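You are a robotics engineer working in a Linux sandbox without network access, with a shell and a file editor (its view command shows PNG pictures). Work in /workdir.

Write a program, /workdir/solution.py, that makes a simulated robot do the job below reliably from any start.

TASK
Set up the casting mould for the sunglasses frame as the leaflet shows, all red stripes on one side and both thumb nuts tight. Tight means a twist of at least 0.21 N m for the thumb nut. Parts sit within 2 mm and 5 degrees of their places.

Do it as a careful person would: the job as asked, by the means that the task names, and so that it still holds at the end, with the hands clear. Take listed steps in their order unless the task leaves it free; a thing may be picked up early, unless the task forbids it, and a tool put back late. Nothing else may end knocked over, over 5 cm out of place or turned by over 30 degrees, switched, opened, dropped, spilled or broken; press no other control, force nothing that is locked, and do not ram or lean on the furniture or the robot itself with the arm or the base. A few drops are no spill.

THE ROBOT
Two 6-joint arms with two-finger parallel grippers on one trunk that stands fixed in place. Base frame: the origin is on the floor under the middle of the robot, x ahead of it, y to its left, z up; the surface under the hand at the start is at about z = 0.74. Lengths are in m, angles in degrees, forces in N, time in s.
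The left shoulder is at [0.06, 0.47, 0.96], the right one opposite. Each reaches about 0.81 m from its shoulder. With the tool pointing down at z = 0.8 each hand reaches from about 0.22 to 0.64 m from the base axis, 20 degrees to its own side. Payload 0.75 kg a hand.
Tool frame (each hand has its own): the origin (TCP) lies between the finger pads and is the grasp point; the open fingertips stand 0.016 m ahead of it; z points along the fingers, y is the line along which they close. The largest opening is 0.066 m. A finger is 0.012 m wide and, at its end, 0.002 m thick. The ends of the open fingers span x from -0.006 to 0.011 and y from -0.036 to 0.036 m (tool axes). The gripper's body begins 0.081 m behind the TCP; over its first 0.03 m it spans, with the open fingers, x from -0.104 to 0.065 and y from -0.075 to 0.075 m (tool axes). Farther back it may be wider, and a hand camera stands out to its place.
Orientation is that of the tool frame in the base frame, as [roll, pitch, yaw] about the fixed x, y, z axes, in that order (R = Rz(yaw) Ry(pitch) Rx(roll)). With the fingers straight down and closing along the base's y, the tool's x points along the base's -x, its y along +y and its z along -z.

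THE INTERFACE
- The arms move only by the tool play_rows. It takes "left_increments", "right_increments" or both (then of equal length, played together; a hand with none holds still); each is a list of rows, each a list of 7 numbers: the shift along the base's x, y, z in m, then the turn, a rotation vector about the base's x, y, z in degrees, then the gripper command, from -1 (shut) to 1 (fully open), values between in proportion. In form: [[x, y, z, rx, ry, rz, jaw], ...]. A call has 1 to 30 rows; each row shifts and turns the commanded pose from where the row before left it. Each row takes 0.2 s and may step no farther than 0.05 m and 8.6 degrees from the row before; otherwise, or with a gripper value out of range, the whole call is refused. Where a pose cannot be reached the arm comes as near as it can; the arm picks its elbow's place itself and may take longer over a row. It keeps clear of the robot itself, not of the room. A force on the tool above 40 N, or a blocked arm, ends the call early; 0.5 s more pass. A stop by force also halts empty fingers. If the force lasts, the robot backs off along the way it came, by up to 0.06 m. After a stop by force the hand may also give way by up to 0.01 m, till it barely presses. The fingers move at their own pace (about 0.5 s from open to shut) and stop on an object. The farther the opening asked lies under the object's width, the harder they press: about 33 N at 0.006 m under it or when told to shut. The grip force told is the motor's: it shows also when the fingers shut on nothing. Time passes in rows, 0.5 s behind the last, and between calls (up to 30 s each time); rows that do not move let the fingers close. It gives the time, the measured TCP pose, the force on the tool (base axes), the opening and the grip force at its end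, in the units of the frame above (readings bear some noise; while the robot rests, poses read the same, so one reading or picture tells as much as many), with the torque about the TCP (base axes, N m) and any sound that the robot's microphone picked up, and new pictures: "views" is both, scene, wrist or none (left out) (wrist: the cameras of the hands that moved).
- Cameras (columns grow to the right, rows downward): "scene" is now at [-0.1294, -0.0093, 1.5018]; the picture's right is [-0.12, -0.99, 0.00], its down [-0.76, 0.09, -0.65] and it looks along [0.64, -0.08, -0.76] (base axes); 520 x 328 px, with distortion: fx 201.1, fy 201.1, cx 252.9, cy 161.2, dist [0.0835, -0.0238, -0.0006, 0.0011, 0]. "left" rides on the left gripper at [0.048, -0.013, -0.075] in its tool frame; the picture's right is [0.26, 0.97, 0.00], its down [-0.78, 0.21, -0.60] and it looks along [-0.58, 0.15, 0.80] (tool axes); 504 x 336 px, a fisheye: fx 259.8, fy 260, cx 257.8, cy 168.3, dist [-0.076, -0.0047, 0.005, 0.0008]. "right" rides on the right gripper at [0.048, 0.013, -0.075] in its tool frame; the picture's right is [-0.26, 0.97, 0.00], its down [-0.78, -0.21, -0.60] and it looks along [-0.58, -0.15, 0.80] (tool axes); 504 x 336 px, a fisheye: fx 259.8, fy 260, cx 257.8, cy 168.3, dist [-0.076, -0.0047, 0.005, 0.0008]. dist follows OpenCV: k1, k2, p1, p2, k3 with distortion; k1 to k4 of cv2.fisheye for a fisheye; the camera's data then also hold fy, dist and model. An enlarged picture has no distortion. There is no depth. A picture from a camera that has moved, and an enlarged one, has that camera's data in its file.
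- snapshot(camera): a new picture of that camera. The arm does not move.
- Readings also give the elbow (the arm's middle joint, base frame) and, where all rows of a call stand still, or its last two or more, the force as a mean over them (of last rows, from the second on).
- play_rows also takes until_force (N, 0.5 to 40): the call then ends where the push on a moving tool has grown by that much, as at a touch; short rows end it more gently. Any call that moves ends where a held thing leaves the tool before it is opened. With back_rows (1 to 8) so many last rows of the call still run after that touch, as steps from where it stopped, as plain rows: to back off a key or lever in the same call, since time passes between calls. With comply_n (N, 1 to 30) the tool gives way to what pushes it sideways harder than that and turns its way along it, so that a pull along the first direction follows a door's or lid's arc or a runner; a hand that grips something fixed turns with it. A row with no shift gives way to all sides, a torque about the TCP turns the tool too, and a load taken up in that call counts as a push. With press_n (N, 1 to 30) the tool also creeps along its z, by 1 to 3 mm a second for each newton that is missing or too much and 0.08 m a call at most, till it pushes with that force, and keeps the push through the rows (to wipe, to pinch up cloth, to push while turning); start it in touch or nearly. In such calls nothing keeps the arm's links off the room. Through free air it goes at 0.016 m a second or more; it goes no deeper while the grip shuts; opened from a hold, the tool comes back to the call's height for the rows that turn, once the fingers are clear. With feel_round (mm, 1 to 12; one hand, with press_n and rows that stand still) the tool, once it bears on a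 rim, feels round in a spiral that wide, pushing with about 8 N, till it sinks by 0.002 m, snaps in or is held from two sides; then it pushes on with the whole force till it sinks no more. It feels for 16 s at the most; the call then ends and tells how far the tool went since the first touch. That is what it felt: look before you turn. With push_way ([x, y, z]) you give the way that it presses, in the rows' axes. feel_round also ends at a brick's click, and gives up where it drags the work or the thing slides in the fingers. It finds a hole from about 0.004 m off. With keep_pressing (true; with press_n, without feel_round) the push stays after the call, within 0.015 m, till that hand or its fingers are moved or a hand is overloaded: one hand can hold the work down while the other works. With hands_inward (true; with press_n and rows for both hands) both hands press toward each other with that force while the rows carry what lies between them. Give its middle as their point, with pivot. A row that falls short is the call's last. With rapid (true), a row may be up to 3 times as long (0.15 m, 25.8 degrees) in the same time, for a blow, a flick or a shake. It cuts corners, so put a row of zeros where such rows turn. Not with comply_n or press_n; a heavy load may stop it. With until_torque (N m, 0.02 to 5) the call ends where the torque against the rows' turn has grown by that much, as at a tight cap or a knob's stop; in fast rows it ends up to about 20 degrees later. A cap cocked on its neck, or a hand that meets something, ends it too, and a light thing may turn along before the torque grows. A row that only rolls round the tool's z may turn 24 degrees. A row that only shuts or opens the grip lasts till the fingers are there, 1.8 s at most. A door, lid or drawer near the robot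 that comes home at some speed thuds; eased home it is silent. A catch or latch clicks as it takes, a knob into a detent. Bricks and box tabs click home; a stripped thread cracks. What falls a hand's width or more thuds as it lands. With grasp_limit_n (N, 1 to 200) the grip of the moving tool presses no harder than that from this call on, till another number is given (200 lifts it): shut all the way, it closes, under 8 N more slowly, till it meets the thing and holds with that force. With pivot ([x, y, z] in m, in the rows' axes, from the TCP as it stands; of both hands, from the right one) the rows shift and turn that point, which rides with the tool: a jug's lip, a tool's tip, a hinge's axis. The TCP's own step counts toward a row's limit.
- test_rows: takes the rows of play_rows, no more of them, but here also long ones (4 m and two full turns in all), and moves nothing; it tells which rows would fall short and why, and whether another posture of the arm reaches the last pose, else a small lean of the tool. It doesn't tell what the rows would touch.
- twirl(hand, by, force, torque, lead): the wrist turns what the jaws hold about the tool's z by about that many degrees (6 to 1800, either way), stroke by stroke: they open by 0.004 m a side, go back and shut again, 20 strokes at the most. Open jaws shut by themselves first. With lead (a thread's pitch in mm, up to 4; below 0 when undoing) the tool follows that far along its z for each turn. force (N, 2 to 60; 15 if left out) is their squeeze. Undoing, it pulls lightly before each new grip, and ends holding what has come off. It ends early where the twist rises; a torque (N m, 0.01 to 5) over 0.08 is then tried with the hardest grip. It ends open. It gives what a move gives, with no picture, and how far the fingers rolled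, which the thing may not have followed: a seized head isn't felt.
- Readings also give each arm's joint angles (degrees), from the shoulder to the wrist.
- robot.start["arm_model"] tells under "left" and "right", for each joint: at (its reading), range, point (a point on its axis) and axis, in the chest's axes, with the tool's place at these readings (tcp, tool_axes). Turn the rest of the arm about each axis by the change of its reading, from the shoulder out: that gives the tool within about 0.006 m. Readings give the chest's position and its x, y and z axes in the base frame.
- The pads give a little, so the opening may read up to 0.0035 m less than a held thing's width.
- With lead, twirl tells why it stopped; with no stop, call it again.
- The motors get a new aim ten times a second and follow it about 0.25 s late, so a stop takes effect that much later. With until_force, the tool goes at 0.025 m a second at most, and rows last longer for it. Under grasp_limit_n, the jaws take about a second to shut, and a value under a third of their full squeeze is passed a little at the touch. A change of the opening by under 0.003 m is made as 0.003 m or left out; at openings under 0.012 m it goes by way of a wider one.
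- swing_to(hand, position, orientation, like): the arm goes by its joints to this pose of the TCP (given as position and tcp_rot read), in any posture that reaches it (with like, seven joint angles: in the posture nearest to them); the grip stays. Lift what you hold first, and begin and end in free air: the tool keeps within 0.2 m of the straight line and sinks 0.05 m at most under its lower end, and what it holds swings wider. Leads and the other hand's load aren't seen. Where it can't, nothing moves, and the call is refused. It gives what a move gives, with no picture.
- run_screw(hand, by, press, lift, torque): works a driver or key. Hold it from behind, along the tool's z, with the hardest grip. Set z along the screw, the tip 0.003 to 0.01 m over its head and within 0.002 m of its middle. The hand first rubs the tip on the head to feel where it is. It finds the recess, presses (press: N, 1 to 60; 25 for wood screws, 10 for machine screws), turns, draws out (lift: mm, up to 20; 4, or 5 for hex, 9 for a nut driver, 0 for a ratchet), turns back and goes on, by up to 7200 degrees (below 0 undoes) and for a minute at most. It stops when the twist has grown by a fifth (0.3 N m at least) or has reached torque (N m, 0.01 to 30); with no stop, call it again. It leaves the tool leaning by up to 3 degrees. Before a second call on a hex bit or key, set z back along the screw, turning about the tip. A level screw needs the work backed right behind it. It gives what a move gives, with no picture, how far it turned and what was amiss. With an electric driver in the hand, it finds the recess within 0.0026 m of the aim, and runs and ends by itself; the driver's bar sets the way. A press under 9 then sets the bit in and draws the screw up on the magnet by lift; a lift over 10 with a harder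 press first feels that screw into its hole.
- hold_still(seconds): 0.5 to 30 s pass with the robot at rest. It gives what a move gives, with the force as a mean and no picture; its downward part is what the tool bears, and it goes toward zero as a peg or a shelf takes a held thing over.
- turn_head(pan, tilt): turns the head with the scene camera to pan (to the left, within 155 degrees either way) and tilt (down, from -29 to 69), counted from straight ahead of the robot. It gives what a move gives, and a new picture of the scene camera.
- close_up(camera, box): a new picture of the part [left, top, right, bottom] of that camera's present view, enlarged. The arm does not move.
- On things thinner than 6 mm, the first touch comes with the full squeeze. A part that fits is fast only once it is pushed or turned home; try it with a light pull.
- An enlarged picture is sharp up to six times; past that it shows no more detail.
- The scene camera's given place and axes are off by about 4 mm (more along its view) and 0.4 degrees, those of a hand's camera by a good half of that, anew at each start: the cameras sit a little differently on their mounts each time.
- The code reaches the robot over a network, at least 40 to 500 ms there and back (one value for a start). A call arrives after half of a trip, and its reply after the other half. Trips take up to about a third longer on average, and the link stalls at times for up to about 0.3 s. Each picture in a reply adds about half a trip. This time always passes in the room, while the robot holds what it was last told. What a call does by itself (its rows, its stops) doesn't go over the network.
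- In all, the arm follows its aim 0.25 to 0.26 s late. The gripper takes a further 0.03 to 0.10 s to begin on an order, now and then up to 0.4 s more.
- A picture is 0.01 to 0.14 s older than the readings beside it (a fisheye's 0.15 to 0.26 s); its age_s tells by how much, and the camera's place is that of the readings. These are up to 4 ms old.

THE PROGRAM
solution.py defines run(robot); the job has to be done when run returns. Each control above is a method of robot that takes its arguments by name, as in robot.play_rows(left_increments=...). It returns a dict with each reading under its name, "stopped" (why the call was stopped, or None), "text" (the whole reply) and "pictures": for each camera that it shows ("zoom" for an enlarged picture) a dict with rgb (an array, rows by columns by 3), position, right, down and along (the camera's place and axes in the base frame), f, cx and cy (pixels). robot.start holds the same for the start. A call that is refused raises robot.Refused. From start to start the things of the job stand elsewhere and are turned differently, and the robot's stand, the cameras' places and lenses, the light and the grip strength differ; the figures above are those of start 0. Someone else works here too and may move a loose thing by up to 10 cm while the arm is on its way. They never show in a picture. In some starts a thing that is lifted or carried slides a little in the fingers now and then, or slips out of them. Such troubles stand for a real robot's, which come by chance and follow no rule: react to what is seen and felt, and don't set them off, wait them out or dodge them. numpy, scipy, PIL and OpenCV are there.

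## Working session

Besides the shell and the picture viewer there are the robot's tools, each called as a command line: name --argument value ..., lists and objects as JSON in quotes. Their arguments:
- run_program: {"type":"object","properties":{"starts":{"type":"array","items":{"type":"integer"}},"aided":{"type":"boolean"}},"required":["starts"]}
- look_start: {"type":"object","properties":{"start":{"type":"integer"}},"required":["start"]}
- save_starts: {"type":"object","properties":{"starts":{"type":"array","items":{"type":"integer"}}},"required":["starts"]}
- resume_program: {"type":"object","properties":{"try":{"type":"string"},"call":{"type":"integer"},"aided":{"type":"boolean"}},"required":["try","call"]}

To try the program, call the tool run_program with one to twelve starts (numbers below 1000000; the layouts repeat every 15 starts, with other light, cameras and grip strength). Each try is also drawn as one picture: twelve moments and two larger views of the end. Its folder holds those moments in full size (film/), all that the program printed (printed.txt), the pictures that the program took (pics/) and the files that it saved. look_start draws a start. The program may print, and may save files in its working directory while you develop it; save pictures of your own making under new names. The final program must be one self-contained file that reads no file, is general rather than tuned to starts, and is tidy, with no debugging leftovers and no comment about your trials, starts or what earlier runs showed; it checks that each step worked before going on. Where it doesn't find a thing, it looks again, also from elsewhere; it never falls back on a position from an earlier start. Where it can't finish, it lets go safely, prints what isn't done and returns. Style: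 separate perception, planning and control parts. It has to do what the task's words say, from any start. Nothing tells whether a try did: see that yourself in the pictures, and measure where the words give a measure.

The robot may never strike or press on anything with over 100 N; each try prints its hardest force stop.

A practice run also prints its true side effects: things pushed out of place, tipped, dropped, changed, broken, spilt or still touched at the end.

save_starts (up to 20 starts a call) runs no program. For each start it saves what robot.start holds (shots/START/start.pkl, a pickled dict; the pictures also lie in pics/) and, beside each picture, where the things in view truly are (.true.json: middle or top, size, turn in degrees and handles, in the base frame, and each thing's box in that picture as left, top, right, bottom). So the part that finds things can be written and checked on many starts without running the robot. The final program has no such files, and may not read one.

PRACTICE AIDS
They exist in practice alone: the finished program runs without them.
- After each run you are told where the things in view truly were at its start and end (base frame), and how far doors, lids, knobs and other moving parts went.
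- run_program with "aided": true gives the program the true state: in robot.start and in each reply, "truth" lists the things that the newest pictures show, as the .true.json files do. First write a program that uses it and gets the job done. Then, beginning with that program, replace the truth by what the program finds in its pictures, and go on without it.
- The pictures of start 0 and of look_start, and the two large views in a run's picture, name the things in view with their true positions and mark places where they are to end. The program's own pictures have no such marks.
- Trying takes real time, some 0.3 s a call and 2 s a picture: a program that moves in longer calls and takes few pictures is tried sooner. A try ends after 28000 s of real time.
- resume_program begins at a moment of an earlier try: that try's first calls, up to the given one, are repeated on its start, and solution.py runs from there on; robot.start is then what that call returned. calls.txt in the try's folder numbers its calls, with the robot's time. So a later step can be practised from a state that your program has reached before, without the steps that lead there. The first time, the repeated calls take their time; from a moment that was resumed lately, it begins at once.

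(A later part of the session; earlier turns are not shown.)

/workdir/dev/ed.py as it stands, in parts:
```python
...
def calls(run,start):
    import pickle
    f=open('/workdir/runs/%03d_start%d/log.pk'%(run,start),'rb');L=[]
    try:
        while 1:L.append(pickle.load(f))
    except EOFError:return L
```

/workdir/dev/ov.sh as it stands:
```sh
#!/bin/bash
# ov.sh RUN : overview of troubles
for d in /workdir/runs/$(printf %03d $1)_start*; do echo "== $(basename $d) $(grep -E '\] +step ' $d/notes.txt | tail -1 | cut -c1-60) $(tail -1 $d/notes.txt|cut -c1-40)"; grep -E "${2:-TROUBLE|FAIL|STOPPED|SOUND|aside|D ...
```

```bash
cd /workdir; sed -i 's/printf %03d \$1/printf %03d $((10#$1))/' dev/ov.sh; cat dev/nl.sh; W=130 dev/ov.sh 31 | sed 's/stopped in row [0-9]* //; s/(the readings.*//; s/; the commanded.*//' | grep -v "STOPPED.*twist" | cut -c1-150
```

```text
#!/bin/bash
# nl.sh run start from to [pattern to drop]
awk -v a=$3 -v b=$4 'match($0,/^\[[0-9]+/){n=substr($0,2,RLENGTH-1)+0} n>=a&&n<=b' /workdir/runs/$(printf %03d $1)_start$2/notes.txt | grep -Ev "${5:-nudge|STATE| hold | take [a-z ]+ sup|  seat |  mould }" | sed -E 's/^\[([0-9]+)\|[0-9|]+\] */\1 /; s/ +/ /g; s/\[ /[/g; s/ \]/]/g' | cut -c1-${W:-170}
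== 031_start0 [1285|2305|3559|229]   step  15 thumb nut [1289|2312|3563|230] end RSS 557
403 TROUBLE the hinge insert does not sit right
432 TROUBLE the hinge insert does not sit right
638 TROUBLE the hinge insert does not sit right
1047 STOPPED play_rows (left hand): the torque grew by the amount asked
1074 STOPPED play_rows (left hand): the force on the tool passed its limit at 40 N 
1074 TROUBLE the left arm was stopped: (left hand): the force on the tool passed its limit at 40 N 
1080 STOPPED play_rows (left hand): the force on the tool passed its limit at 40 N 
1080 TROUBLE the left arm was stopped: (left hand): the force on the tool passed its limit at 40 N 
1236 STOPPED play_rows (left hand): the held thing left the tool
1236 TROUBLE the left arm was stopped: (left hand): the held thing left the tool
1244 TROUBLE the mould is not where it was
1251 TROUBLE no hand can turn the thumb nut
1253 TROUBLE no hand can turn the thumb nut
1255 TROUBLE no hand can turn the thumb nut
1257 TROUBLE no hand can turn the thumb nut
1259 TROUBLE no hand can turn the thumb nut
1261 TROUBLE no hand can turn the thumb nut
1263 TROUBLE no hand can bring the thumb nut to its place
1265 TROUBLE no hand can bring the thumb nut to its place
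1267 TROUBLE no hand can bring the thumb nut to its place
1269 TROUBLE no hand can bring the thumb nut to its place
1271 TROUBLE no hand can bring the thumb nut to its place
1273 TROUBLE no hand can bring the thumb nut to its place
1275 TROUBLE no hand can bring the thumb nut to its place
1277 TROUBLE no hand can bring the thumb nut to its place
1279 TROUBLE no hand can bring the thumb nut to its place
1281 TROUBLE no hand can bring the thumb nut to its place
1283 TROUBLE no hand can bring the thumb nut to its place
1285 TROUBLE no hand can bring the thumb nut to its place
1287 TROUBLE no hand can bring the thumb nut to its place
1287 FAILED the thumb nut does not get to its place
1289 NOT DONE [14, 15, 16, 17, 18]
== 031_start12 [2526|4742|9955|324]   step  18 riser [2579|4860|10133|336] end RSS 559
84 aside nose core right cost 1.63 w18 final True lean 0>0 q [ 32. 29. 111. 3. 40. 31.] end [ 372. -255. 750.]
98 aside nose core right cost 1.35 w18 final True lean 90>0 q [-16. 23. 125. 2. 32. 63.] end [ 381. -537. 750.]
204 TROUBLE the core pin does not go into its place
619 TROUBLE the guide pin does not go into its place
635 TROUBLE the guide pin does not go into its place
653 TROUBLE the guide pin does not go into its place
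656 aside guide pin right cost 0.76 w6 final True lean 11>11 q [ 5. 25. 118. 1. 47. -10.] end [ 378. -440. 740.]
860 TROUBLE the clamp bar does not sit right
895 TROUBLE the clamp bar does not go into its place
940 TROUBLE the washer could not be reached
1206 STOPPED play_rows (left hand): the torque grew by the amount asked
1233 STOPPED play_rows (left hand): the force on the tool passed its limit at 40 N 
1233 TROUBLE the left arm was stopped: (left hand): the force on the tool passed its limit at 40 N 
1240 TROUBLE the mould is not where it was
1270 STOPPED play_rows (left hand): the force on the tool passed its limit at 40 N 
1270 TROUBLE the left arm was stopped: (left hand): the force on the tool passed its limit at 40 N 
1360 STOPPED play_rows (left hand): the force on the tool passed its limit at 40 N 
1360 TROUBLE the left arm was stopped: (left hand): the force on the tool passed its limit at 40 N 
1389 STOPPED play_rows (left hand): the force on the tool passed its limit at 40 N 
1389 TROUBLE the left arm was stopped: (left hand): the force on the tool passed its limit at 40 N 
1394 STOPPED play_rows (left hand): the force on the tool passed its limit at 40 N 
1394 TROUBLE the left arm was stopped: (left hand): the force on the tool passed its limit at 40 N 
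1478 STOPPED play_rows (left hand): the held thing left the tool
1478 TROUBLE the left arm was stopped: (left hand): the held thing left the tool
1504 STOPPED play_rows (left hand): the force on the tool passed its limit at 40 N 
1504 TROUBLE the left arm was stopped: (left hand): the force on the tool passed its limit at 40 N 
1511 TROUBLE the mould is not where it was
1573 STOPPED play_rows (left hand): the held thing left the tool
1573 TROUBLE the left arm was stopped: (left hand): the held thing left the tool
1742 STOPPED play_rows (right hand): the torque grew by the amount asked
1809 STOPPED play_rows (right hand): the held thing left the tool
1809 TROUBLE the right arm was stopped: (right hand): the held thing left the tool
1899 STOPPED play_rows (right hand): the held thing left the tool
1899 TROUBLE the right arm was stopped: (right hand): the held thing left the tool
1934 STOPPED play_rows (right hand): the held thing left the tool
1934 TROUBLE the right arm was stopped: (right hand): the held thing left the tool
2044 STOPPED play_rows (right hand): the held thing left the tool
2044 TROUBLE the right arm was stopped: (right hand): the held thing left the tool
2084 STOPPED play_rows (right hand): the held thing left the tool
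2084 TROUBLE the right arm was stopped: (right hand): the held thing left the tool
2158 STOPPED play_rows (right hand): the held thing left the tool
2158 TROUBLE the right arm was stopped: (right hand): the held thing left the tool
2198 STOPPED play_rows (right hand): the held thing left the tool
2198 TROUBLE the right arm was stopped: (right hand): the held thing left the tool
2266 STOPPED play_rows (right hand): the held thing left the tool
2266 TROUBLE the right arm was stopped: (right hand): the held thing left the tool
2309 STOPPED play_rows (right hand): the held thing left the tool
2309 TROUBLE the right arm was stopped: (right hand): the held thing left the tool
2418 STOPPED play_rows (right hand): the held thing left the tool
2418 TROUBLE the right arm was stopped: (right hand): the held thing left the tool
2455 TROUBLE the funnel does not go into its place
2579 NOT DONE [14, 15]
== 031_start4 [2187|4280|8358|323]   step  18 riser [2283|4496|8775|345] end RSS 563
271 STOPPED play_rows (right hand): the held thing left the tool
271 TROUBLE the right arm was stopped: (right hand): the held thing left the tool
488 TROUBLE the guide pin does not go into its place
504 TROUBLE the guide pin does not go into its place
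522 TROUBLE the guide pin does not go into its place
525 aside guide pin right cost 0.77 w6 final True lean 15>15 q [ -7. 28. 113. 0. 54. -10.] end [ 380. -512. 740.]
595 TROUBLE the guide pin does not go into its place
609 TROUBLE the guide pin does not go into its place
971 STOPPED play_rows (left hand): the torque grew by the amount asked
1085 STOPPED play_rows (left hand): the held thing left the tool
1085 TROUBLE the left arm was stopped: (left hand): the held thing left the tool
1093 TROUBLE the mould is not where it was
1187 STOPPED play_rows (left hand): the force on the tool passed its limit at 40 N 
1187 TROUBLE the left arm was stopped: (left hand): the force on the tool passed its limit at 40 N 
1196 TROUBLE the mould is not where it was
1207 TROUBLE the mould is not where it was
1219 TROUBLE the mould is not where it was
1231 TROUBLE the mould is not where it was
1243 TROUBLE the mould is not where it was
1255 TROUBLE the mould is not where it was
1267 TROUBLE the mould is not where it was
1431 STOPPED play_rows (right hand): the torque grew by the amount asked
1534 STOPPED play_rows (right hand): the held thing left the tool
1534 TROUBLE the right arm was stopped: (right hand): the held thing left the tool
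1644 STOPPED play_rows (right hand): the held thing left the tool
1644 TROUBLE the right arm was stopped: (right hand): the held thing left the tool
1683 STOPPED play_rows (right hand): the held thing left the tool
1683 TROUBLE the right arm was stopped: (right hand): the held thing left the tool
1721 STOPPED play_rows (right hand): the held thing left the tool
1721 TROUBLE the right arm was stopped: (right hand): the held thing left the tool
1814 STOPPED play_rows (right hand): the held thing left the tool
1814 TROUBLE the right arm was stopped: (right hand): the held thing left the tool
1853 STOPPED play_rows (right hand): the held thing left the tool
1853 TROUBLE the right arm was stopped: (right hand): the held thing left the tool
1959 STOPPED play_rows (right hand): the held thing left the tool
1959 TROUBLE the right arm was stopped: (right hand): the held thing left the tool
1967 TROUBLE the mould is not where it was
2013 STOPPED play_rows (right hand): the held thing left the tool
2013 TROUBLE the right arm was stopped: (right hand): the held thing left the tool
2082 STOPPED play_rows (right hand): the held thing left the tool
2082 TROUBLE the right arm was stopped: (right hand): the held thing left the tool
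2218 TROUBLE the riser does not go into its place
2239 TROUBLE the riser does not go into its place
2283 NOT DONE [14, 15]
== 031_start5 [1999|3894|7559|291]   step  18 riser [2046|4004|7690|308] end RSS 556
354 TROUBLE the hinge insert does not go into its place
391 TROUBLE the hinge insert does not sit right
591 TROUBLE the guide pin does not go into its place
901 STOPPED play_rows (left hand): the torque grew by the amount asked
932 STOPPED play_rows (left hand): the torque grew by the amount asked
981 STOPPED play_rows (left hand): the torque grew by the amount asked
1044 STOPPED play_rows (left hand): the torque grew by the amount asked
1137 STOPPED play_rows (left hand): the force on the tool passed its limit at 40 N 
1137 TROUBLE the left arm was stopped: (left hand): the force on the tool passed its limit at 40 N 
1247 STOPPED play_rows (left hand): the held thing left the tool
1247 TROUBLE the left arm was stopped: (left hand): the held thing left the tool
1280 STOPPED play_rows (left hand): the force on the tool passed its limit at 40 N 
1280 TROUBLE the left arm was stopped: (left hand): the force on the tool passed its limit at 40 N 
1286 STOPPED play_rows (left hand): the force on the tool passed its limit at 40 N 
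1286 TROUBLE the left arm was stopped: (left hand): the force on the tool passed its limit at 40 N 
1292 TROUBLE the thumb nut is not to be seen on its stud
1320 TROUBLE the mould is not where it was
1331 TROUBLE the mould is not where it was
1365 STOPPED play_rows (left hand): the torque grew by the amount asked
1371 TROUBLE the mould is not where it was
1536 STOPPED play_rows (right hand): the torque grew by the amount asked
1625 STOPPED play_rows (right hand): the held thing left the tool
1625 TROUBLE the right arm was stopped: (right hand): the held thing left the tool
1667 STOPPED play_rows (right hand): the held thing left the tool
1667 TROUBLE the right arm was stopped: (right hand): the held thing left the tool
1735 STOPPED play_rows (right hand): the held thing left the tool
1735 TROUBLE the right arm was stopped: (right hand): the held thing left the tool
1776 STOPPED play_rows (right hand): the held thing left the tool
1776 TROUBLE the right arm was stopped: (right hand): the held thing left the tool
1948 TROUBLE the riser is not where it was
2046 NOT DONE [14]
== 031_start7 [2965|5585|9560|452]   step  18 riser [3101|5899|9847|478] end RSS 555
916 STOPPED play_rows (left hand): the torque grew by the amount asked
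1066 STOPPED play_rows (left hand): the held thing left the tool
1066 TROUBLE the left arm was stopped: (left hand): the held thing left the tool
1206 STOPPED play_rows (left hand): the held thing left the tool
1206 TROUBLE the left arm was stopped: (left hand): the held thing left the tool
1299 TROUBLE there is no free way for the left arm
1301 STOPPED play_rows (left hand): the force on the tool passed its limit at 40 N 
1301 TROUBLE the left arm was stopped: (left hand): the force on the tool passed its limit at 40 N 
1307 STOPPED play_rows (left hand): the force on the tool passed its limit at 40 N 
1307 TROUBLE the left arm was stopped: (left hand): the force on the tool passed its limit at 40 N 
1648 STOPPED play_rows (right hand): the torque grew by the amount asked
1738 STOPPED play_rows (right hand): the held thing left the tool
1738 TROUBLE the right arm was stopped: (right hand): the held thing left the tool
1825 STOPPED play_rows (right hand): the held thing left the tool
1825 TROUBLE the right arm was stopped: (right hand): the held thing left the tool
1896 STOPPED play_rows (right hand): the held thing left the tool
1896 TROUBLE the right arm was stopped: (right hand): the held thing left the tool
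1977 STOPPED play_rows (right hand): the held thing left the tool
1977 TROUBLE the right arm was stopped: (right hand): the held thing left the tool
1998 TROUBLE the mould is not where it was
2010 TROUBLE the thumb nut is not to be seen on its stud
2024 STOPPED play_rows (right hand): the torque grew by the amount asked
2030 TROUBLE the mould is not where it was
2040 TROUBLE the mould is not where it was
2063 TROUBLE the thumb nut is not to be seen on its stud
2068 TROUBLE the thumb nut is not to be seen on its stud
2075 TROUBLE the funnel is not where it was
2132 TROUBLE the riser is not where it was
2190 TROUBLE the riser is not where it was
2253 TROUBLE the mould is not where it was
2267 TROUBLE the mould is not where it was
2299 SOUND ['heard: thud, thud, thud']
2302 TROUBLE the mould is not where it was
2333 TROUBLE the riser is not to be seen in its place
2417 TROUBLE the right arm was stopped: out of reach
2497 TROUBLE the right arm was stopped: out of reach
2640 TROUBLE no riser is to be seen
2720 TROUBLE the right arm was stopped: out of reach
2802 TROUBLE the right arm was stopped: out of reach
2885 TROUBLE the right arm was stopped: out of reach
2965 TROUBLE the right arm was stopped: out of reach
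3098 TROUBLE no riser is to be seen
3098 FAILED the riser does not get to its place
3101 NOT DONE [15, 18]
== 031_start9 [2256|4772|10421|329]   step  18 riser [2306|4910|10774|341] end RSS 555
312 TROUBLE the yellow lens core does not go into its place
380 TROUBLE the hinge insert does not sit right
620 TROUBLE the hinge insert does not sit right
994 STOPPED play_rows (left hand): the torque grew by the amount asked
1021 STOPPED play_rows (left hand): the force on the tool passed its limit at 40 N 
1021 TROUBLE the left arm was stopped: (left hand): the force on the tool passed its limit at 40 N 
1027 STOPPED play_rows (left hand): the force on the tool passed its limit at 40 N 
1027 TROUBLE the left arm was stopped: (left hand): the force on the tool passed its limit at 40 N 
1034 TROUBLE the mould is not where it was
1129 STOPPED play_rows (left hand): the force on the tool passed its limit at 40 N 
1129 TROUBLE the left arm was stopped: (left hand): the force on the tool passed its limit at 40 N 
1291 STOPPED play_rows (left hand): the held thing left the tool
1291 TROUBLE the left arm was stopped: (left hand): the held thing left the tool
1299 TROUBLE the mould is not where it was
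1328 STOPPED play_rows (left hand): the force on the tool passed its limit at 40 N 
1328 TROUBLE the left arm was stopped: (left hand): the force on the tool passed its limit at 40 N 
1334 STOPPED play_rows (left hand): the force on the tool passed its limit at 40 N 
1334 TROUBLE the left arm was stopped: (left hand): the force on the tool passed its limit at 40 N 
1340 TROUBLE the mould is not where it was
1477 STOPPED play_rows (left hand): the held thing left the tool
1477 TROUBLE the left arm was stopped: (left hand): the held thing left the tool
1627 STOPPED play_rows (right hand): the torque grew by the amount asked
1650 STOPPED play_rows (right hand): the held thing left the tool
1650 TROUBLE the right arm was stopped: (right hand): the held thing left the tool
1671 STOPPED play_rows (right hand): the force on the tool passed its limit at 40 N 
1671 TROUBLE the right arm was stopped: (right hand): the force on the tool passed its limit at 40 N (the reading
1677 STOPPED play_rows (right hand): the force on the tool passed its limit at 40 N 
1677 TROUBLE the right arm was stopped: (right hand): the force on the tool passed its limit at 40 N (the reading
1682 TROUBLE the mould is not where it was
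1701 STOPPED play_rows (right hand): the torque grew by the amount asked
1773 STOPPED play_rows (right hand): the held thing left the tool
1773 TROUBLE the right arm was stopped: (right hand): the held thing left the tool
1843 STOPPED play_rows (right hand): the held thing left the tool
1843 TROUBLE the right arm was stopped: (right hand): the held thing left the tool
1917 STOPPED play_rows (right hand): the held thing left the tool
1917 TROUBLE the right arm was stopped: (right hand): the held thing left the tool
2007 STOPPED play_rows (right hand): the held thing left the tool
2007 TROUBLE the right arm was stopped: (right hand): the held thing left the tool
2075 STOPPED play_rows (right hand): the held thing left the tool
2075 TROUBLE the right arm was stopped: (right hand): the held thing left the tool
2115 STOPPED play_rows (right hand): the held thing left the tool
2115 TROUBLE the right arm was stopped: (right hand): the held thing left the tool
2306 NOT DONE [14, 15]
```

```bash
cd /workdir; grep -n "def turning_stroke" -A32 src/f_plan.py; grep -n "PINCH\b" src/a_base.py src/c_parts.py src/f_plan.py | head; grep -n "NUT\b\|THREAD" src/c_parts.py; grep -n "def hand_bodies" -B22 -A14 src/*.py | cut -c1-190 | sed 's/^src\/[a-z_]*.py[-:]//'
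```

```text
217:def turning_stroke(models, nut, obstacles, count, height):
218-    """The arm, and up to so many poses of the tool in the nut's frame, for a clockwise turn with the fingertips at this height."""
219-    step, options = 7.5 * DEG, []
220-    upright = -np.arctan2(PINCH[0], PINCH[2] + ArmModel.HAND)
221-    for model, lean in itertools.product(models, upright + np.array([0, 10, -10, 17, -17, 25, -25, 33, -33]) * DEG):
222-        axes = [rot_z(-step * k) @ rot_y(np.pi + lean) for k in range(96)]
223-        holds = np.array([frame(each, UP * (height + 5 * MM * abs(np.sin(lean))) - each @ PINCH) for each in axes])
224-        q = model.joints_for(nut @ holds)
225-        free = (model.leeway(q) > np.array([3, 2, 9, 60, 12, 5]) * DEG).all(1) & (np.abs(q - np.roll(q, 1, 0)).max(1) < 4 * step)
226-        for k in np.flatnonzero(free[:48]):
227-            free[k::48] = clearance(arm_bodies(model, q[k], 40 * MM), obstacles, 0.5 * MM) >= 0.5 * MM
228-        for run in ndimage.find_objects(ndimage.label(free)[0]):
229-            options.append((len(holds[run][:count]) * (1 - abs(lean) / (50 * DEG)), model.side, holds[run][:count]))
230-    merit, *stroke = max(options, key=lambda option: option[0], default=[0])
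231-    if merit < 2:
232-        raise Trouble("no hand can turn the thumb nut")
233-    return stroke
234-
235-
236-class Passage:
237-    """Finds free ways for an arm and for what it carries."""
238-
239-    ROOM = 18 * MM
240-
241-    def __init__(self, model, width, carried, obstacles):
242-        self.model, self.width, self.carried, self.obstacles = model, width, carried, obstacles
243-
244-    def room(self, q, limit=ROOM):
245-        bodies = [(solid, self.model.true_pose(q) @ held) for solid, held in self.carried]
246-        return clearance(arm_bodies(self.model, q, self.width) + bodies, self.obstacles, limit)
247-
248-    def rise(self, pose):
249-        """How far the tool has to rise from here to be in the open."""
src/a_base.py:160:        return frame(rotation(self.errors[9:]), PINCH) @ shifted(self.seen_mount, -PINCH)
src/c_parts.py:169:PINCH = np.array([4, 0, 15.5]) * MM
src/f_plan.py:65:        point = PINCH + [along * MM, 0, 0]
src/f_plan.py:77:    grazing = np.maximum(0.9 + poses[..., 2, :3] @ unit(PINCH - model.given_mount[:3, 3]), 0)
src/f_plan.py:220:    upright = -np.arctan2(PINCH[0], PINCH[2] + ArmModel.HAND)
src/f_plan.py:223:        holds = np.array([frame(each, UP * (height + 5 * MM * abs(np.sin(lean))) - each @ PINCH) for each in axes])
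55:THREAD, TIGHT = 7.5 * MM, 0.21
139:NUT = Kind("thumb nut", "yellow", Solid(0.8).prism(circle(8.5), 0, 5).prism(circle(13.85), 5, 15).hole(circle(4.35), 15, 0, True),
151:           (COVER, 0, 0, 28), (BAR, 0, 0, 40), (WASHER, -STUD, 0, 48), (WASHER, STUD, 0, 48), (NUT, -STUD, 0, 53), (NUT, STUD, 0, 53),
150-           (INSERT, -68, 11, 18), (INSERT, 68, 11, 18), (NOSE_CORE, 0, -9, 18), (GUIDE_PIN, -82, 20, 18), (GUIDE_PIN, 82, -20, 18),
151-           (COVER, 0, 0, 28), (BAR, 0, 0, 40), (WASHER, -STUD, 0, 48), (WASHER, STUD, 0, 48), (NUT, -STUD, 0, 53), (NUT, STUD, 0, 53),
152-           (FUNNEL, 0, 18, 33), (RISER, -68, -17, 33), (RISER, 68, -17, 33)]
153-
154-
155-def finger_ring(back, front, inner, outer, z):
156-    return box(front - back, outer - inner, 0, (front + back) / 2, (inner + outer) / 2), z
157-
158-
159-FINGERTIP = Solid(0.8).loft([finger_ring(-20.2, 19.3, 5.4, 24.6, -36), finger_ring(-0.9, 9.2, 0, 1.4, 16)]).finish()
160-FINGER = (Solid(3).loft([finger_ring(-20.2, 19.3, 5.4, 24.6, -36), finger_ring(-0.9, 9.2, 0, 1.4, 16)])
161-          .loft([finger_ring(-22, 22, 7, 28, -78), finger_ring(-30, 30, 6.8, 29, -54), finger_ring(-25, 28, 6, 28, -42),
162-                 finger_ring(-20.2, 19.3, 5.4, 24.6, -36)]).finish())
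163-RAIL = Solid(5).prism(box(50, 154, 0, -5), -102, -78).finish()
164-PALM = (Solid(5).prism(box(58, 162, 0, -5), -106, -74).prism(box(70, 62, 0, -6), -220, -106)
165-        .plate([(20, -84), (45, -74), (57, -70), (68, -81), (60, -96), (20, -96)], -25, 25)
166-        .plate([(-104, -93), (-120, -117), (-75, -142), (-40, -140), (-40, -117)], -28, 28).finish())
167-FOREARM = Solid(10).prism(box(90, 90), -20, 330).finish()
168-UPPER_ARM = Solid(10).prism(box(90, 100), 100, 340).finish()
169-PINCH = np.array([4, 0, 15.5]) * MM
170-
171-
172:def hand_bodies(tool, width, palm=RAIL, finger=FINGER):
173-    """The fingers and the body behind them."""
174-    fingers = [(finger, tool @ frame(np.diag([1, side, 1]), (0, side * width / 2, 0))) for side in (1, -1)]
175-    return fingers + [(palm, tool)] * bool(palm)
176-
177-
178-# Colours as redness, blueness and brightness counted from the table's, each with how far it may stray.
179-COLOURS = {"table": ((0, 0, -0.2), (0.03, 0.04, 0.35)), "wood": ((0.28, -0.21, 0.1), (0.07, 0.1, 0.5)),
180-           "grey": ((0.13, 0.1, 0.2), (0.045, 0.07, 0.4)), "teal": ((-0.65, -0.05, -0.2), (0.25, 0.15, 0.6)),
181-           "black": ((0.1, 0.05, -1.7), (0.25, 0.25, 0.45)), "red": ((1.25, -0.3, -0.6), (0.25, 0.25, 1)),
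182-           "blue": ((-0.3, 0.57, -0.3), (0.2, 0.15, 1)), "orange": ((0.7, -0.72, -0.2), (0.1, 0.25, 0.7)),
183-           "yellow": ((0.32, -1.25, -0.4), (0.13, 0.36, 1)), "pale": ((0.17, 0.02, 0.1), (0.05, 0.065, 0.7))}
184-
185-DECK = Thing(Solid(20).prism(box(500, 1200, 0, -70), 0, 100).finish(), frame(None, UP * TABLE), colours=COLOURS)
186-
```

```bash
cd /workdir; sed -i 's/printf %03d \$1/printf %03d $((10#$1))/' dev/nl.sh; W=200 dev/nl.sh 31 0 1025 1250 "nudge|STATE|fit|TRUTH" | sed 's/stopped in row [0-9]* //; s/(the readings.*//; s/; the commanded.*//'
```

```text
1025 turned thumb nut False 0.14 0.0265 153.81283499738007
1028 step 14 thumb nut
1028 stroke thumb nut left 42 1.0633726377548842
1033 nut thumb nut 0.1370727183284126 [398.53 -43.44] sup 0.72 n 412
1044 pinch [-0.1 0.32 0.99] [0.47 0.25 -0.11]
1047 STOPPED play_rows (left hand): the torque grew by the amount asked
1047 turned thumb nut True -0.17 0.0265 121.25567386787893
1050 step 14 thumb nut
1050 stroke thumb nut left 13 1.0633726377548842
1054 nut thumb nut 0.0 [397.72 -42.95] sup 0.69 n 404
1061 pinch [-0.3 0.56 -1.18] [0.29 0.29 -0.13]
1069 TURN deep left g 33.0 w25.5 dz-0.1 0.17 0.19 0.24 | yaw 134 129 124 121
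1074 STOPPED play_rows (left hand): the force on the tool passed its limit at 40 N 
1074 TROUBLE the left arm was stopped: (left hand): the force on the tool passed its limit at 40 N 
1074 step 14 thumb nut
1078 stroke thumb nut left 13 1.0633726377548842
1080 STOPPED play_rows (left hand): the force on the tool passed its limit at 40 N 
1080 TROUBLE the left arm was stopped: (left hand): the force on the tool passed its limit at 40 N 
1080 step 14 thumb nut
1082 stroke thumb nut left 13 1.0633726377548842
1086 nut thumb nut 0.0 [392.5 -26.23] sup 0.71 n 345
1094 pinch [-0.41 -0.25 0.39] [0.38 0.25 0.32]
1102 TURN deep left g 32.5 w26.5 dz0.2 0.28 0.33 0.33 | yaw 123 119 115 113
1119 pinch [-0.34 0.72 0.09] [0.58 0.49 0.03]
1142 TURN back left g 32.9 w26.5 dz-0.4 -0.21 -0.23 -0.05 -0.14 -0.10 -0.03 -0.02 -0.01 -0.07 | yaw 113 115 122 129 136 143 151 158 165 168
1169 TURN fore left g None w26.5 dz-0.4 0.01 0.00 0.05 0.16 0.12 0.22 0.29 0.35 0.40 0.47 0.30 0.19 0.23 | yaw 168 161 155 147 140 133 126 120 114 109 105 103 103 103
1183 pinch [-0.31 -0.51 0.74] [0.43 0.22 0.11]
1199 TURN deep2 left g 32.7 w26.5 dz-0.0 0.34 0.20 0.25 0.40 0.32 0.13 0.26 0.35 0.21 0.34 0.44 0.22 0.31 | yaw 103 99
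1212 pinch [-0.49 0.23 -0.02] [0.49 0.46 -0.21]
1216 TURN deepfast left g 32.9 w26.5 dz-0.1 0.19 | yaw 99 98
1233 pinch [0.43 -1.19 0.45] [-0.01 0.16 -0.14]
1236 STOPPED play_rows (left hand): the held thing left the tool
1236 TROUBLE the left arm was stopped: (left hand): the held thing left the tool
1236 step 14 thumb nut
1240 stroke thumb nut left 13 1.0633726377548842
1244 TROUBLE the mould is not where it was
1244 step 14 thumb nut
```

```bash
cd /workdir; cat dev/ed.py | head -30; sed -n '1068,1084p' runs/031_start0/calls.txt | cut -c1-260; W=200 dev/nl.sh 31 0 1061 1086 "STATE|TRUTH" | cut -c1-200; ls runs/031_start0 | grep -E "dbg_10[5-9]"
```

```text
def sub(f,a,b):
    f='/workdir/src/'+f;s=open(f).read(); assert s.count(a)==1,(f,a,s.count(a)); open(f,'w').write(s.replace(a,b))
def cut(f,a,b,new=''):
    f='/workdir/src/'+f;s=open(f).read(); assert s.count(a)==1,(f,a,s.count(a)); i=s.index(a); j=s.index(b,i) if b else len(s); open(f,'w').write(s[:i]+new+s[j:])
def calls(run,start):
    import pickle
    f=open('/workdir/runs/%03d_start%d/log.pk'%(run,start),'rb');L=[]
    try:
        while 1:L.append(pickle.load(f))
    except EOFError:return L
1068 2017.1 s play_rows
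1069 2017.2 s snapshot
1070 2018.2 s play_rows
1071 2020.4 s play_rows
1072 2024.3 s play_rows
1073 2027.3 s play_rows
1074 2028.3 s play_rows
1075 2029.3 s play_rows
1076 2030.3 s play_rows
1077 2031.9 s play_rows
1078 2035.8 s play_rows
1079 2037.7 s play_rows
1080 2038.9 s play_rows
1081 2039.8 s play_rows
1082 2040.8 s play_rows
1083 2042.5 s play_rows
1084 2044.9 s play_rows
1061 nudge z51.6 err [-0.63 0.12 -1.18] [0.29 0.29 -0.13] dq [-0. 0.47 0.07] F [-8. 11. 4.] w39.4
1061 pinch [-0.3 0.56 -1.18] [0.29 0.29 -0.13]
1069 TURN deep left g 33.0 w25.5 dz-0.1 0.17 0.19 0.24 | yaw 134 129 124 121
1074 STOPPED play_rows stopped in row 3 (left hand): the force on the tool passed its limit at 40 N (the readings are from after the stop); the commanded pose is now the measured one
1074 TROUBLE the left arm was stopped: stopped in row 3 (left hand): the force on the tool passed its limit at 40 N (the readings are from after the stop); the commanded pose is now the measured one
1074 step 14 thumb nut
1078 stroke thumb nut left 13 1.0633726377548842
1080 STOPPED play_rows stopped in row 3 (left hand): the force on the tool passed its limit at 40 N (the readings are from after the stop); the commanded pose is now the measured one
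1080 TROUBLE the left arm was stopped: stopped in row 3 (left hand): the force on the tool passed its limit at 40 N (the readings are from after the stop); the commanded pose is now the measured one
1080 step 14 thumb nut
1082 stroke thumb nut left 13 1.0633726377548842
1086 fit sight_mould mm [-7.44 0.16 0.63] deg [0.44 -0.06 1.77] sup 0.54 n 4558
1086 fit sight_mould mm [-7.65 16.68 1.44] deg [-0.1 0.46 1.44] sup 0.63 n 4523
1086 fit grip_nut mm [-0.12 0.58 -0.5] deg [-0.06 -0.05 -0.13] sup 0.71 n 345
1086 nut thumb nut 0.0 [392.5 -26.23] sup 0.71 n 345
dbg_1054_grip_nut.jpg
dbg_1054_sight_mould.jpg
dbg_1086_grip_nut.jpg
dbg_1086_sight_mould.jpg
```

```bash
cd /workdir/dev; cat mv.py | head -20; cat > /workdir/dev/tr.py <<'E'
import sys,numpy as np
from ed import calls
np.set_printoptions(precision=1,suppress=True,linewidth=200)
run,st,a,b=map(int,sys.argv[1:5]);side=sys.argv[5]
L=calls(run,st)
for c in L:
    if isinstance(c,dict) and a<=c.get('n',-1)<=b and 'r' in c and side+'_position' in c['r']:
        r=c['r'];k=c.get('k',c.get('kw',{}));rows=k.get(side+'_increments')
        print(c['n'],'rows',len(rows) if rows else 0,np.array(rows)[:,:6].sum(0)*[1e3,1e3,1e3,1,1,1] if rows else '', 'jaw %.0f'%((rows[-1][6]+1)*33) if rows else '','| p',np.array(r[side+'_position'])*1e3,'F',np.array(r[side+'_contact_force']),'Tz',r[side+'_ft_torque'][2],'w%.1f g%.0f'%(r[side+'_width']*1e3,r[side+'_grasp_force']),'j6',r[side+'_joint angles'][-1],'STOP' if r['stopped'] else '')
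E
python3 -c "
from ed import calls
L=calls(31,0);print(len(L));c=[x for x in L if 'r' in x][500];print(c.keys());print({k:str(v)[:60] for k,v in c.items() if k!='r'})"
```

```text
import sys,pickle,numpy as np
from ed import calls
# mv.py RUN START : TROUBLE 'not where' context
import re
run,st=int(sys.argv[1]),int(sys.argv[2])
L=open('/workdir/runs/%03d_start%d/notes.txt'%(run,st)).read().split('\n')
for i,l in enumerate(L):
    if 'not where' in l:
        for k in L[i-3:i+1]+[x for x in L[i+1:i+60] if ' plan ' in x or 'fit pinch' in x][:2]:
            if 'STATE' not in k: print(re.sub(r' +',' ',re.sub(r'\|[0-9|]+\]','',k))[:110])
1290
dict_keys(['name', 'tag', 'kw', 'r', 'wall'])
{'name': 'play_rows', 'tag': '', 'kw': "{'right_increments': [[np.float64(0.0005728091309634697), np", 'wall': '1147.3480529785156'}
```

```bash
cd /workdir/dev; cat > /workdir/dev/tr.py <<'E'
import sys,numpy as np
from ed import calls
np.set_printoptions(precision=1,suppress=True,linewidth=200)
run,st,a,b=map(int,sys.argv[1:5]);side=sys.argv[5]
L=[c for c in calls(run,st) if 'r' in c]
for n,c in enumerate(L):
    if a<=n<=b and side+'_position' in c['r']:
        r=c['r'];rows=c['kw'].get(side+'_increments')
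        print(n,'r',len(rows) if rows else 0,(np.array(rows)[:,:6].sum(0)*[1e3,1e3,1e3,1,1,1]).round(0).astype(int) if rows else '', 'jaw%.0f'%((rows[-1][6]+1)*33) if rows else '','|',np.array(r[side+'_position'])*1e3,'F',np.array(r[side+'_contact_force']).round(0).astype(int),'Tz',r[side+'_ft_torque'][2],'w%.1f g%.0f'%(r[side+'_width']*1e3,r[side+'_grasp_force']),'j6',r[side+'_joint angles'][-1],'STOP' if r['stopped'] else '')
E
python3 tr.py 31 0 1060 1082 left | sed 's/  */ /g'
```

```text
1060 r 5 [-1 1 -8 1 0 0] jaw40 | [399.7 54.6 809.7] F [-1 2 4] Tz 0.02 w39.4 g0 j6 50.1 
1061 r 4 [ 0 0 -3 0 0 0] jaw40 | [398.8 55.8 805. ] F [-8 11 4] Tz -0.01 w39.4 g0 j6 50.2 
1062 r 4 [0 0 0 0 0 0] jaw0 | [398.6 55.4 804.8] F [-4 5 4] Tz -0.02 w25.5 g33 j6 50.3 
1064 r 2 [ 1 -2 1 -1 0 -6] jaw0 | [398.6 55.3 804.8] F [-4 5 4] Tz 0.17 w25.5 g33 j6 45.0 
1066 r 2 [ 1 1 0 0 0 -6] jaw0 | [398.6 54.9 804.8] F [ 6 -9 9] Tz 0.19 w25.5 g33 j6 39.3 
1068 r 1 [-1 -1 0 0 0 -3] jaw0 | [398.8 54.8 804.7] F [ 10 -10 10] Tz 0.24 w25.5 g33 j6 36.3 
1070 r 2 [1 0 0 0 0 1] jaw0 | [398.7 54.8 804.8] F [-5 7 5] Tz -0.04 w25.5 g33 j6 36.2 
1071 r 3 [0 0 0 0 0 0] jaw32 | [399.8 56.6 804.7] F [0 2 0] Tz -0.03 w32.3 g0 j6 36.1 
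1072 r 17 [ 3 -2 55 -2 -1 0] jaw32 | [392.8 59.5 811.8] F [ 4 -8 -21] Tz -0.02 w33.0 g1 j6 36.0 
1073 r 11 [-3 4 26 1 1 0] jaw40 | [388.7 63.9 823.2] F [ 12 -16 -28] Tz 0.04 w40.5 g2 j6 36.0 
1074 r 16 [ 3 -7 4 -4 -2 -76] jaw40 | [387.6 64. 822.1] F [-10 12 -6] Tz -0.02 w40.1 g1 j6 33.9 STOP
1075 r 0 | [387.6 64.2 821.7] F [-10 12 -7] Tz -0.06 w40.1 g0 j6 34.0 
1076 r 2 [ 1 -1 6 -1 0 0] jaw40 | [387.7 64.2 821.6] F [ 0 1 -7] Tz -0.1 w40.1 g0 j6 34.1 
1077 r 3 [0 0 0 0 0 0] jaw47 | [387.9 65.9 820.9] F [ 4 -4 -2] Tz -0.01 w46.9 g0 j6 34.1 
1078 r 17 [ 2 -5 55 -2 -2 0] jaw47 | [385.5 62.5 840.1] F [ 7 -9 -23] Tz 0.01 w47.6 g1 j6 35.1 
1079 r 5 [0 0 2 1 0 0] jaw40 | [386.1 60.8 847.1] F [ 5 -8 -20] Tz 0.01 w40.8 g1 j6 35.1 
1080 r 8 [ 13 -4 -11 -5 -5 16] jaw40 | [390.8 62.4 848.5] F [-15 19 -1] Tz 0.03 w40.5 g0 j6 39.2 STOP
1081 r 0 | [390.8 62.4 848.5] F [-16 18 0] Tz -0.01 w40.5 g0 j6 39.2 
1082 r 2 [ 1 -1 7 -1 0 0] jaw40 | [391.6 61.7 848.9] F [ 1 -3 1] Tz -0.04 w40.5 g0 j6 39.2 
```

```bash
cd /workdir/dev; cat > nt.py <<'E'
import sys,re,numpy as np
from ed import calls
np.set_printoptions(precision=1,suppress=True,linewidth=220)
for st in map(int,sys.argv[2:]):
    run=int(sys.argv[1]);L=[c for c in calls(run,st) if 'r' in c]
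    def tr(n):
        T=L[n]['r'].get('truth') or []
        y=[t['yaw'] for t in T if t['name'][:5] in('cavit','cover','clamp','bolst')];c=[t['centre'] for t in T if t['name'][:5] in('cavit','cover','clamp')]
        return (np.mean(y) if y else np.nan),(np.mean(c,0)*1e3 if c else np.full(3,np.nan))
    print('==',st);prev=0;last=None
    for l in open('/workdir/runs/%03d_start%d/notes.txt'%(run,st)):
        m=re.match(r'\[(\d+)\|',l)
        if not m: continue
        n=int(m[1])
        if ' pinch ' in l and 'fit' not in l: prev=n;pz=l.split('[')[2].split(']')[0].split()[2]
        if 'TURN' in l:
            sn=[k for k in range(prev,n+1) if L[k]['name']=='snapshot']
            (y0,c0),(y1,c1)=tr(sn[0]),tr(sn[-1]);w=l.split()
            Y=[int(x) for x in l.split('yaw')[1].split() if x!='None']
            W=[L[k]['r'][w[3]+'_width']*1e3 for k in range(sn[0],n+1) if L[k]['name']=='play_rows']
            print(n,w[2],w[3][0],'pz',pz,w[6],'w%.1f-%.1f'%(min(W),max(W)),'rel %.0f>%.0f'%((Y[0]-y0)%360,(Y[-1]-y1)%360),'mould %.1f'%(y1-y0),(c1-c0)[:2].round(0),'' if last is None else 'before %.0f'%np.linalg.norm(c0-last));last=c1;prev=n
E
python3 nt.py 31 0 4 5 7 9 12 | sed 's/  */ /g'
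```

```text
== 0
1069 deep l pz -1.18 w25.5 w25.5-25.5 rel nan>nan mould nan [nan nan] 
1102 deep l pz 0.39 w26.5 w26.5-26.5 rel nan>nan mould nan [nan nan] before nan
1142 back l pz 0.09 w26.5 w26.5-26.5 rel nan>nan mould nan [nan nan] before nan
1169 fore l pz 0.09 w26.5 w26.5-26.9 rel nan>nan mould nan [nan nan] before nan
1199 deep2 l pz 0.74 w26.5 w26.2-26.9 rel nan>nan mould nan [nan nan] before nan
1216 deepfast l pz -0.02 w26.5 w26.9-26.9 rel nan>nan mould nan [nan nan] before nan
== 4
995 deep l pz 0.47 w26.4 w26.4-26.5 rel nan>nan mould nan [nan nan] 
1031 back l pz 0.64 w26.5 w26.5-26.5 rel nan>nan mould nan [nan nan] before nan
1058 fore l pz 0.64 w26.5 w26.5-26.8 rel nan>nan mould nan [nan nan] before nan
1119 deep l pz 1.46 w26.8 w26.5-26.7 rel nan>nan mould nan [nan nan] before nan
1155 back l pz 0.66 w26.5 w26.5-26.5 rel nan>nan mould nan [nan nan] before nan
1182 fore l pz 0.66 w26.5 w25.0-26.5 rel nan>nan mould nan [nan nan] before nan
1472 deep r pz -0.89 w26.1 w21.3-26.2 rel nan>nan mould nan [nan nan] before nan
1501 deep2 r pz 0.32 w26.4 w25.5-26.8 rel nan>nan mould nan [nan nan] before nan
1518 deepfast r pz -1.5 w25.1 w24.9-24.9 rel nan>nan mould nan [nan nan] before nan
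1577 deep r pz 0.68 w26.4 w26.4-26.8 rel nan>nan mould nan [nan nan] before nan
1610 deep2 r pz 0.42 w26.7 w26.4-26.8 rel nan>nan mould nan [nan nan] before nan
1627 deepfast r pz -0.75 w26.7 w26.5-26.5 rel nan>nan mould nan [nan nan] before nan
1763 deep r pz 0.75 w26.7 w26.4-26.8 rel nan>nan mould nan [nan nan] before nan
1795 deep2 r pz -0.63 w26.7 w26.4-26.8 rel nan>nan mould nan [nan nan] before nan
1813 deepfast r pz -0.63 w26.7 w0.0-0.0 rel nan>nan mould nan [nan nan] before nan
1894 deep r pz -0.67 w26.7 w26.3-26.8 rel nan>nan mould nan [nan nan] before nan
1924 deep2 r pz -0.01 w26.7 w26.4-26.8 rel nan>nan mould nan [nan nan] before nan
1941 deepfast r pz -1.92 w25.4 w24.7-24.7 rel nan>nan mould nan [nan nan] before nan
2055 deep r pz -0.04 w26.8 w26.4-26.8 rel nan>nan mould nan [nan nan] before nan
== 5
1065 deep l pz -0.74 w26.7 w26.3-26.5 rel nan>nan mould nan [nan nan] 
1105 back l pz 0.26 w26.5 w24.9-25.1 rel nan>nan mould nan [nan nan] before nan
1132 fore l pz 0.26 w24.9 w24.8-25.5 rel nan>nan mould nan [nan nan] before nan
1162 deep l pz 0.78 w26.5 w26.5-26.7 rel nan>nan mould nan [nan nan] before nan
1198 back l pz 0.65 w26.7 w26.5-26.7 rel nan>nan mould nan [nan nan] before nan
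1225 fore l pz 0.65 w26.5 w26.5-26.7 rel nan>nan mould nan [nan nan] before nan
1275 deep l pz -0.88 w25.1 w25.1-25.1 rel nan>nan mould nan [nan nan] before nan
1313 deep l pz -0.71 w26.5 w25.1-25.1 rel nan>nan mould nan [nan nan] before nan
1580 deep r pz 0.5 w26.5 w26.5-26.7 rel nan>nan mould nan [nan nan] before nan
1610 deep2 r pz 0.65 w26.7 w26.5-26.7 rel nan>nan mould nan [nan nan] before nan
1666 deep r pz -1.31 w26.3 w20.4-26.0 rel nan>nan mould nan [nan nan] before nan
1709 deep r pz -0.04 w26.5 w26.2-26.7 rel nan>nan mould nan [nan nan] before nan
1819 deep r pz -0.1 w25.3 w21.8-25.5 rel nan>nan mould nan [nan nan] before nan
1849 deep2 r pz 1.15 w26.6 w26.5-26.7 rel nan>nan mould nan [nan nan] before nan
1867 deepfast r pz 1.01 w26.6 w26.0-26.0 rel nan>nan mould nan [nan nan] before nan
1883 deeplong r pz 0.83 w26.6 w26.5-26.7 rel nan>nan mould nan [nan nan] before nan
1907 across r pz -0.35 w24.2 w23.5-24.2 rel nan>nan mould nan [nan nan] before nan
== 7
937 deep l pz 0.83 w26.6 w26.6-26.9 rel nan>nan mould nan [nan nan] 
974 back l pz -0.97 w26.6 w26.6-26.6 rel nan>nan mould nan [nan nan] before nan
1001 fore l pz -0.97 w26.6 w26.6-26.9 rel nan>nan mould nan [nan nan] before nan
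1030 deep2 l pz 0.47 w26.6 w26.6-26.9 rel nan>nan mould nan [nan nan] before nan
1047 deepfast l pz 0.64 w26.6 w26.3-26.3 rel nan>nan mould nan [nan nan] before nan
1093 deep l pz 0.04 w26.6 w26.6-26.6 rel nan>nan mould nan [nan nan] before nan
1133 back l pz -0.22 w26.6 w26.6-26.6 rel nan>nan mould nan [nan nan] before nan
1160 fore l pz -0.22 w26.6 w26.6-26.9 rel nan>nan mould nan [nan nan] before nan
1190 deep2 l pz 0.99 w26.9 w26.6-26.9 rel nan>nan mould nan [nan nan] before nan
1230 deep l pz -2.81 w26.6 w26.3-26.6 rel nan>nan mould nan [nan nan] before nan
1268 back l pz -1.72 w26.6 w26.6-26.9 rel nan>nan mould nan [nan nan] before nan
1295 fore l pz -1.72 w26.6 w24.9-26.6 rel nan>nan mould nan [nan nan] before nan
1327 deep l pz -0.5 w26.6 w26.6-26.6 rel nan>nan mould nan [nan nan] before nan
1364 back l pz -0.23 w26.6 w26.6-26.9 rel nan>nan mould nan [nan nan] before nan
1391 fore l pz -0.23 w26.9 w26.6-26.9 rel nan>nan mould nan [nan nan] before nan
1423 deep2 l pz 1.21 w26.9 w26.6-26.9 rel nan>nan mould nan [nan nan] before nan
1440 deepfast l pz -0.61 w26.9 w26.9-26.9 rel nan>nan mould nan [nan nan] before nan
1461 deeplong l pz -0.98 w26.6 w26.9-26.9 rel nan>nan mould nan [nan nan] before nan
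1487 across l pz -0.21 w24.9 w24.4-25.2 rel nan>nan mould nan [nan nan] before nan
1689 deep r pz 0.12 w25.5 w24.9-25.5 rel nan>nan mould nan [nan nan] before nan
1722 deep2 r pz 1.19 w26.6 w26.6-26.9 rel nan>nan mould nan [nan nan] before nan
1781 deep r pz 0.88 w26.9 w26.6-26.9 rel nan>nan mould nan [nan nan] before nan
1809 deep2 r pz 1.25 w26.6 w26.6-26.9 rel nan>nan mould nan [nan nan] before nan
1868 deep r pz -1.08 w25.5 w24.9-25.5 rel nan>nan mould nan [nan nan] before nan
1939 deep r pz -0.02 w26.6 w24.9-26.9 rel nan>nan mould nan [nan nan] before nan
== 9
1016 deep l pz -0.99 w25.3 w25.1-25.1 rel nan>nan mould nan [nan nan] 
1060 deep l pz 1.11 w26.6 w26.4-26.6 rel nan>nan mould nan [nan nan] before nan
1098 back l pz -0.07 w25.2 w25.0-25.1 rel nan>nan mould nan [nan nan] before nan
1125 fore l pz -0.07 w25.0 w24.9-25.2 rel nan>nan mould nan [nan nan] before nan
1154 deep l pz -0.37 w26.4 w26.6-26.8 rel nan>nan mould nan [nan nan] before nan
1192 back l pz 1.17 w26.8 w26.4-26.8 rel nan>nan mould nan [nan nan] before nan
1219 fore l pz 1.17 w26.6 w25.0-26.9 rel nan>nan mould nan [nan nan] before nan
1248 deep2 l pz 0.85 w26.5 w25.1-26.8 rel nan>nan mould nan [nan nan] before nan
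1267 deepfast l pz 1.12 w26.5 w24.8-24.8 rel nan>nan mould nan [nan nan] before nan
1323 deep l pz -1.22 w25.3 w25.1-25.3 rel nan>nan mould nan [nan nan] before nan
1369 deep l pz 0.47 w26.5 w26.5-26.6 rel nan>nan mould nan [nan nan] before nan
1404 back l pz 0.52 w26.6 w26.5-26.9 rel nan>nan mould nan [nan nan] before nan
1431 fore l pz 0.52 w26.5 w26.4-26.8 rel nan>nan mould nan [nan nan] before nan
1460 deep2 l pz -0.34 w26.5 w25.1-26.8 rel nan>nan mould nan [nan nan] before nan
1744 deep r pz 1.09 w26.6 w26.4-26.8 rel nan>nan mould nan [nan nan] before nan
1815 deep r pz -0.24 w25.3 w10.7-25.5 rel nan>nan mould nan [nan nan] before nan
1888 deep r pz 1.27 w26.7 w26.4-26.8 rel nan>nan mould nan [nan nan] before nan
1958 deep r pz 0.78 w26.7 w26.5-26.8 rel nan>nan mould nan [nan nan] before nan
1987 deep2 r pz 0.13 w26.6 w26.4-26.9 rel nan>nan mould nan [nan nan] before nan
2006 deepfast r pz -0.09 w26.6 w22.3-22.3 rel nan>nan mould nan [nan nan] before nan
2048 deep r pz 1.28 w26.7 w26.4-26.9 rel nan>nan mould nan [nan nan] before nan
== 12
1228 deep l pz -1.23 w25.3 w25.1-25.1 rel nan>nan mould nan [nan nan] 
1265 deep l pz -0.67 w26.8 w25.1-25.3 rel nan>nan mould nan [nan nan] before nan
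1293 deep l pz 0.84 w27.0 w26.6-26.8 rel nan>nan mould nan [nan nan] before nan
1328 back l pz -1.04 w26.6 w25.1-25.3 rel nan>nan mould nan [nan nan] before nan
1355 fore l pz -1.04 w25.1 w25.1-25.3 rel nan>nan mould nan [nan nan] before nan
1384 deep l pz 0.27 w25.8 w25.8-26.0 rel nan>nan mould nan [nan nan] before nan
1420 deep l pz 1.15 w26.6 w26.6-26.8 rel nan>nan mould nan [nan nan] before nan
1454 back l pz 1.33 w26.8 w26.4-26.8 rel nan>nan mould nan [nan nan] before nan
1499 deep l pz -0.86 w25.3 w25.3-25.5 rel nan>nan mould nan [nan nan] before nan
1539 deep l pz 1.13 w26.6 w26.6-26.8 rel nan>nan mould nan [nan nan] before nan
1784 deep r pz -0.26 w25.3 w24.9-25.5 rel nan>nan mould nan [nan nan] before nan
1851 deep r pz 1.41 w26.4 w26.4-27.0 rel nan>nan mould nan [nan nan] before nan
1883 deep2 r pz -0.21 w26.6 w25.1-26.6 rel nan>nan mould nan [nan nan] before nan
1976 deep r pz 0.01 w25.3 w24.9-25.5 rel nan>nan mould nan [nan nan] before nan
2006 deep2 r pz -1.03 w25.6 w25.1-25.5 rel nan>nan mould nan [nan nan] before nan
2025 deepfast r pz -1.09 w25.6 w25.3-25.3 rel nan>nan mould nan [nan nan] before nan
2128 deep r pz -0.58 w25.3 w23.9-25.5 rel nan>nan mould nan [nan nan] before nan
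2157 deep2 r pz -0.96 w26.2 w22.6-26.2 rel nan>nan mould nan [nan nan] before nan
2239 deep r pz -0.11 w26.6 w26.2-27.0 rel nan>nan mould nan [nan nan] before nan
2354 deep r pz -0.27 w25.6 w24.9-25.5 rel nan>nan mould nan [nan nan] before nan
2383 deep2 r pz 0.27 w26.8 w26.4-27.0 rel nan>nan mould nan [nan nan] before nan
2400 deepfast r pz -0.83 w25.3 w24.9-24.9 rel nan>nan mould nan [nan nan] before nan
```

```bash
cd /workdir/dev; cat ../exp/common.py | head -60; python3 -c "
from ed import calls
L=calls(31,0);c=[x for x in L if x.get('name')=='snapshot'][-1];print(c.keys(),c['r'].keys())"
```

```text
import sys,pickle,json,os; sys.path.insert(0,'/workdir/dev')
from rec import guarded
import harness
def run(robot): guarded(robot,lambda r:body(harness.start(r,globals()),r))
dict_keys(['name', 'tag', 'kw', 'r', 'wall']) dict_keys(['stopped', 'text', 'taken', 'pictures'])
```

```bash
cd /workdir/dev; cat rec.py; cat nu.py | head -30
```

```text
import pickle,time,traceback,numpy as np,cv2,os,sys
def packed(r):
    r=dict(r);r.pop('truth',None)
    if r.get('pictures'): r['pictures']={k:{**p,'rgb':cv2.imencode('.jpg',p['rgb'],[1,96,cv2.IMWRITE_JPEG_SAMPLING_FACTOR,cv2.IMWRITE_JPEG_SAMPLING_FACTOR_444])[1]} for k,p in r['pictures'].items()}
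    return r
class Rec:
    """records every call of the robot"""
    def __init__(s,robot):
        s._r=robot;s.start=robot.start;s.Refused=robot.Refused;s.tag='';s.t0=time.time();s.notes=open('notes.txt','w',buffering=1);s.now=robot.start.get('time',0)
        s.f=open('log.pk','wb');s.n=0;s.last=dict(name='start',tag='',r=packed(robot.start));s.truth=robot.start.get('truth');s.all_truth={}
    def note(s,*a): print('[%d|%.0f|%.0f|%.0f]'%(s.n,s.now,time.time()-s.t0,time.process_time()),*a,file=s.notes)
    def mark(s,**kw): s.last.update(kw)
    def show(s,name,im): cv2.imwrite('dbg_%04d_%s.jpg'%(s.n,name),im[...,::-1],[1,88])
    def flush(s): pickle.dump(s.last,s.f);s.f.flush()
    def __getattr__(s,name):
        def f(**kw):
            r=getattr(s._r,name)(**kw);s.now=r.get('time',s.now);s.flush();s.n+=1;s.truth=r.get('truth') or s.truth
            for t in r.get('truth') or (): s.all_truth[t['name'],tuple(t['centre'])]=t
            s.last=dict(name=name,tag=s.tag,kw=kw,r=packed(r),wall=time.time()-s.t0)
            if r.get('stopped'): s.note('STOPPED',name,r['stopped'])
            snd=[l for l in r['text'].split('\n') if 'sound' in l or 'heard' in l]
            if snd: s.note('SOUND',snd)
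            return r
        return f
def guarded(robot,body):
    np.set_printoptions(precision=2,suppress=True,linewidth=200);cv2.setNumThreads(1)
    r=Rec(robot);r.note(os.getcwd())
    try: body(r)
    except BaseException: r.note('FAIL',' < '.join('%s:%d'%(f.name,f.lineno) for f in traceback.extract_tb(sys.exc_info()[2])[:1:-1]),repr(sys.exc_info()[1]))
    finally: r.note('end RSS',__import__('resource').getrusage(0).ru_maxrss//1024);r.flush()
import sys,re,numpy as np
from ed import calls
run=int(sys.argv[1])
for st in map(int,sys.argv[2:]):
    L=calls(run,st)
    for k,c in enumerate(L):
        kw=c.get('kw',{})
        if kw.get('until_torque') and (c['r']['stopped'] or kw['until_torque']>.2):
            s='left' if 'left_increments' in kw else 'right'
            f=lambda k:'%6.1f T%5.2f z%.1f'%(L[k]['r'][s+'_joint angles'][6],L[k]['r'][s+'_ft_torque'][2],L[k]['r'][s+'_position'][2]*1e3)
            rows=np.array(kw[s+'_increments']);m=re.search(r'row (\d+)',c['r']['stopped'] or '')
            n=int(m.group(1)) if m else len(rows)
            print(st,k,s[0],'u%.2f'%kw['until_torque'],'g%.0f'%L[k-1]['r'][s+'_grasp_force'],f(k-1),'| row %2d cmd %4.0f %s'%(n,-rows[:n,5].sum(),'S' if m else ' '),f(k),'|',*(['+%.0f'%-np.array(L[k+1]['kw'][s+'_increments'])[:,5].sum(),f(k+1)] if kw['until_torque']>.2 else []))
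```

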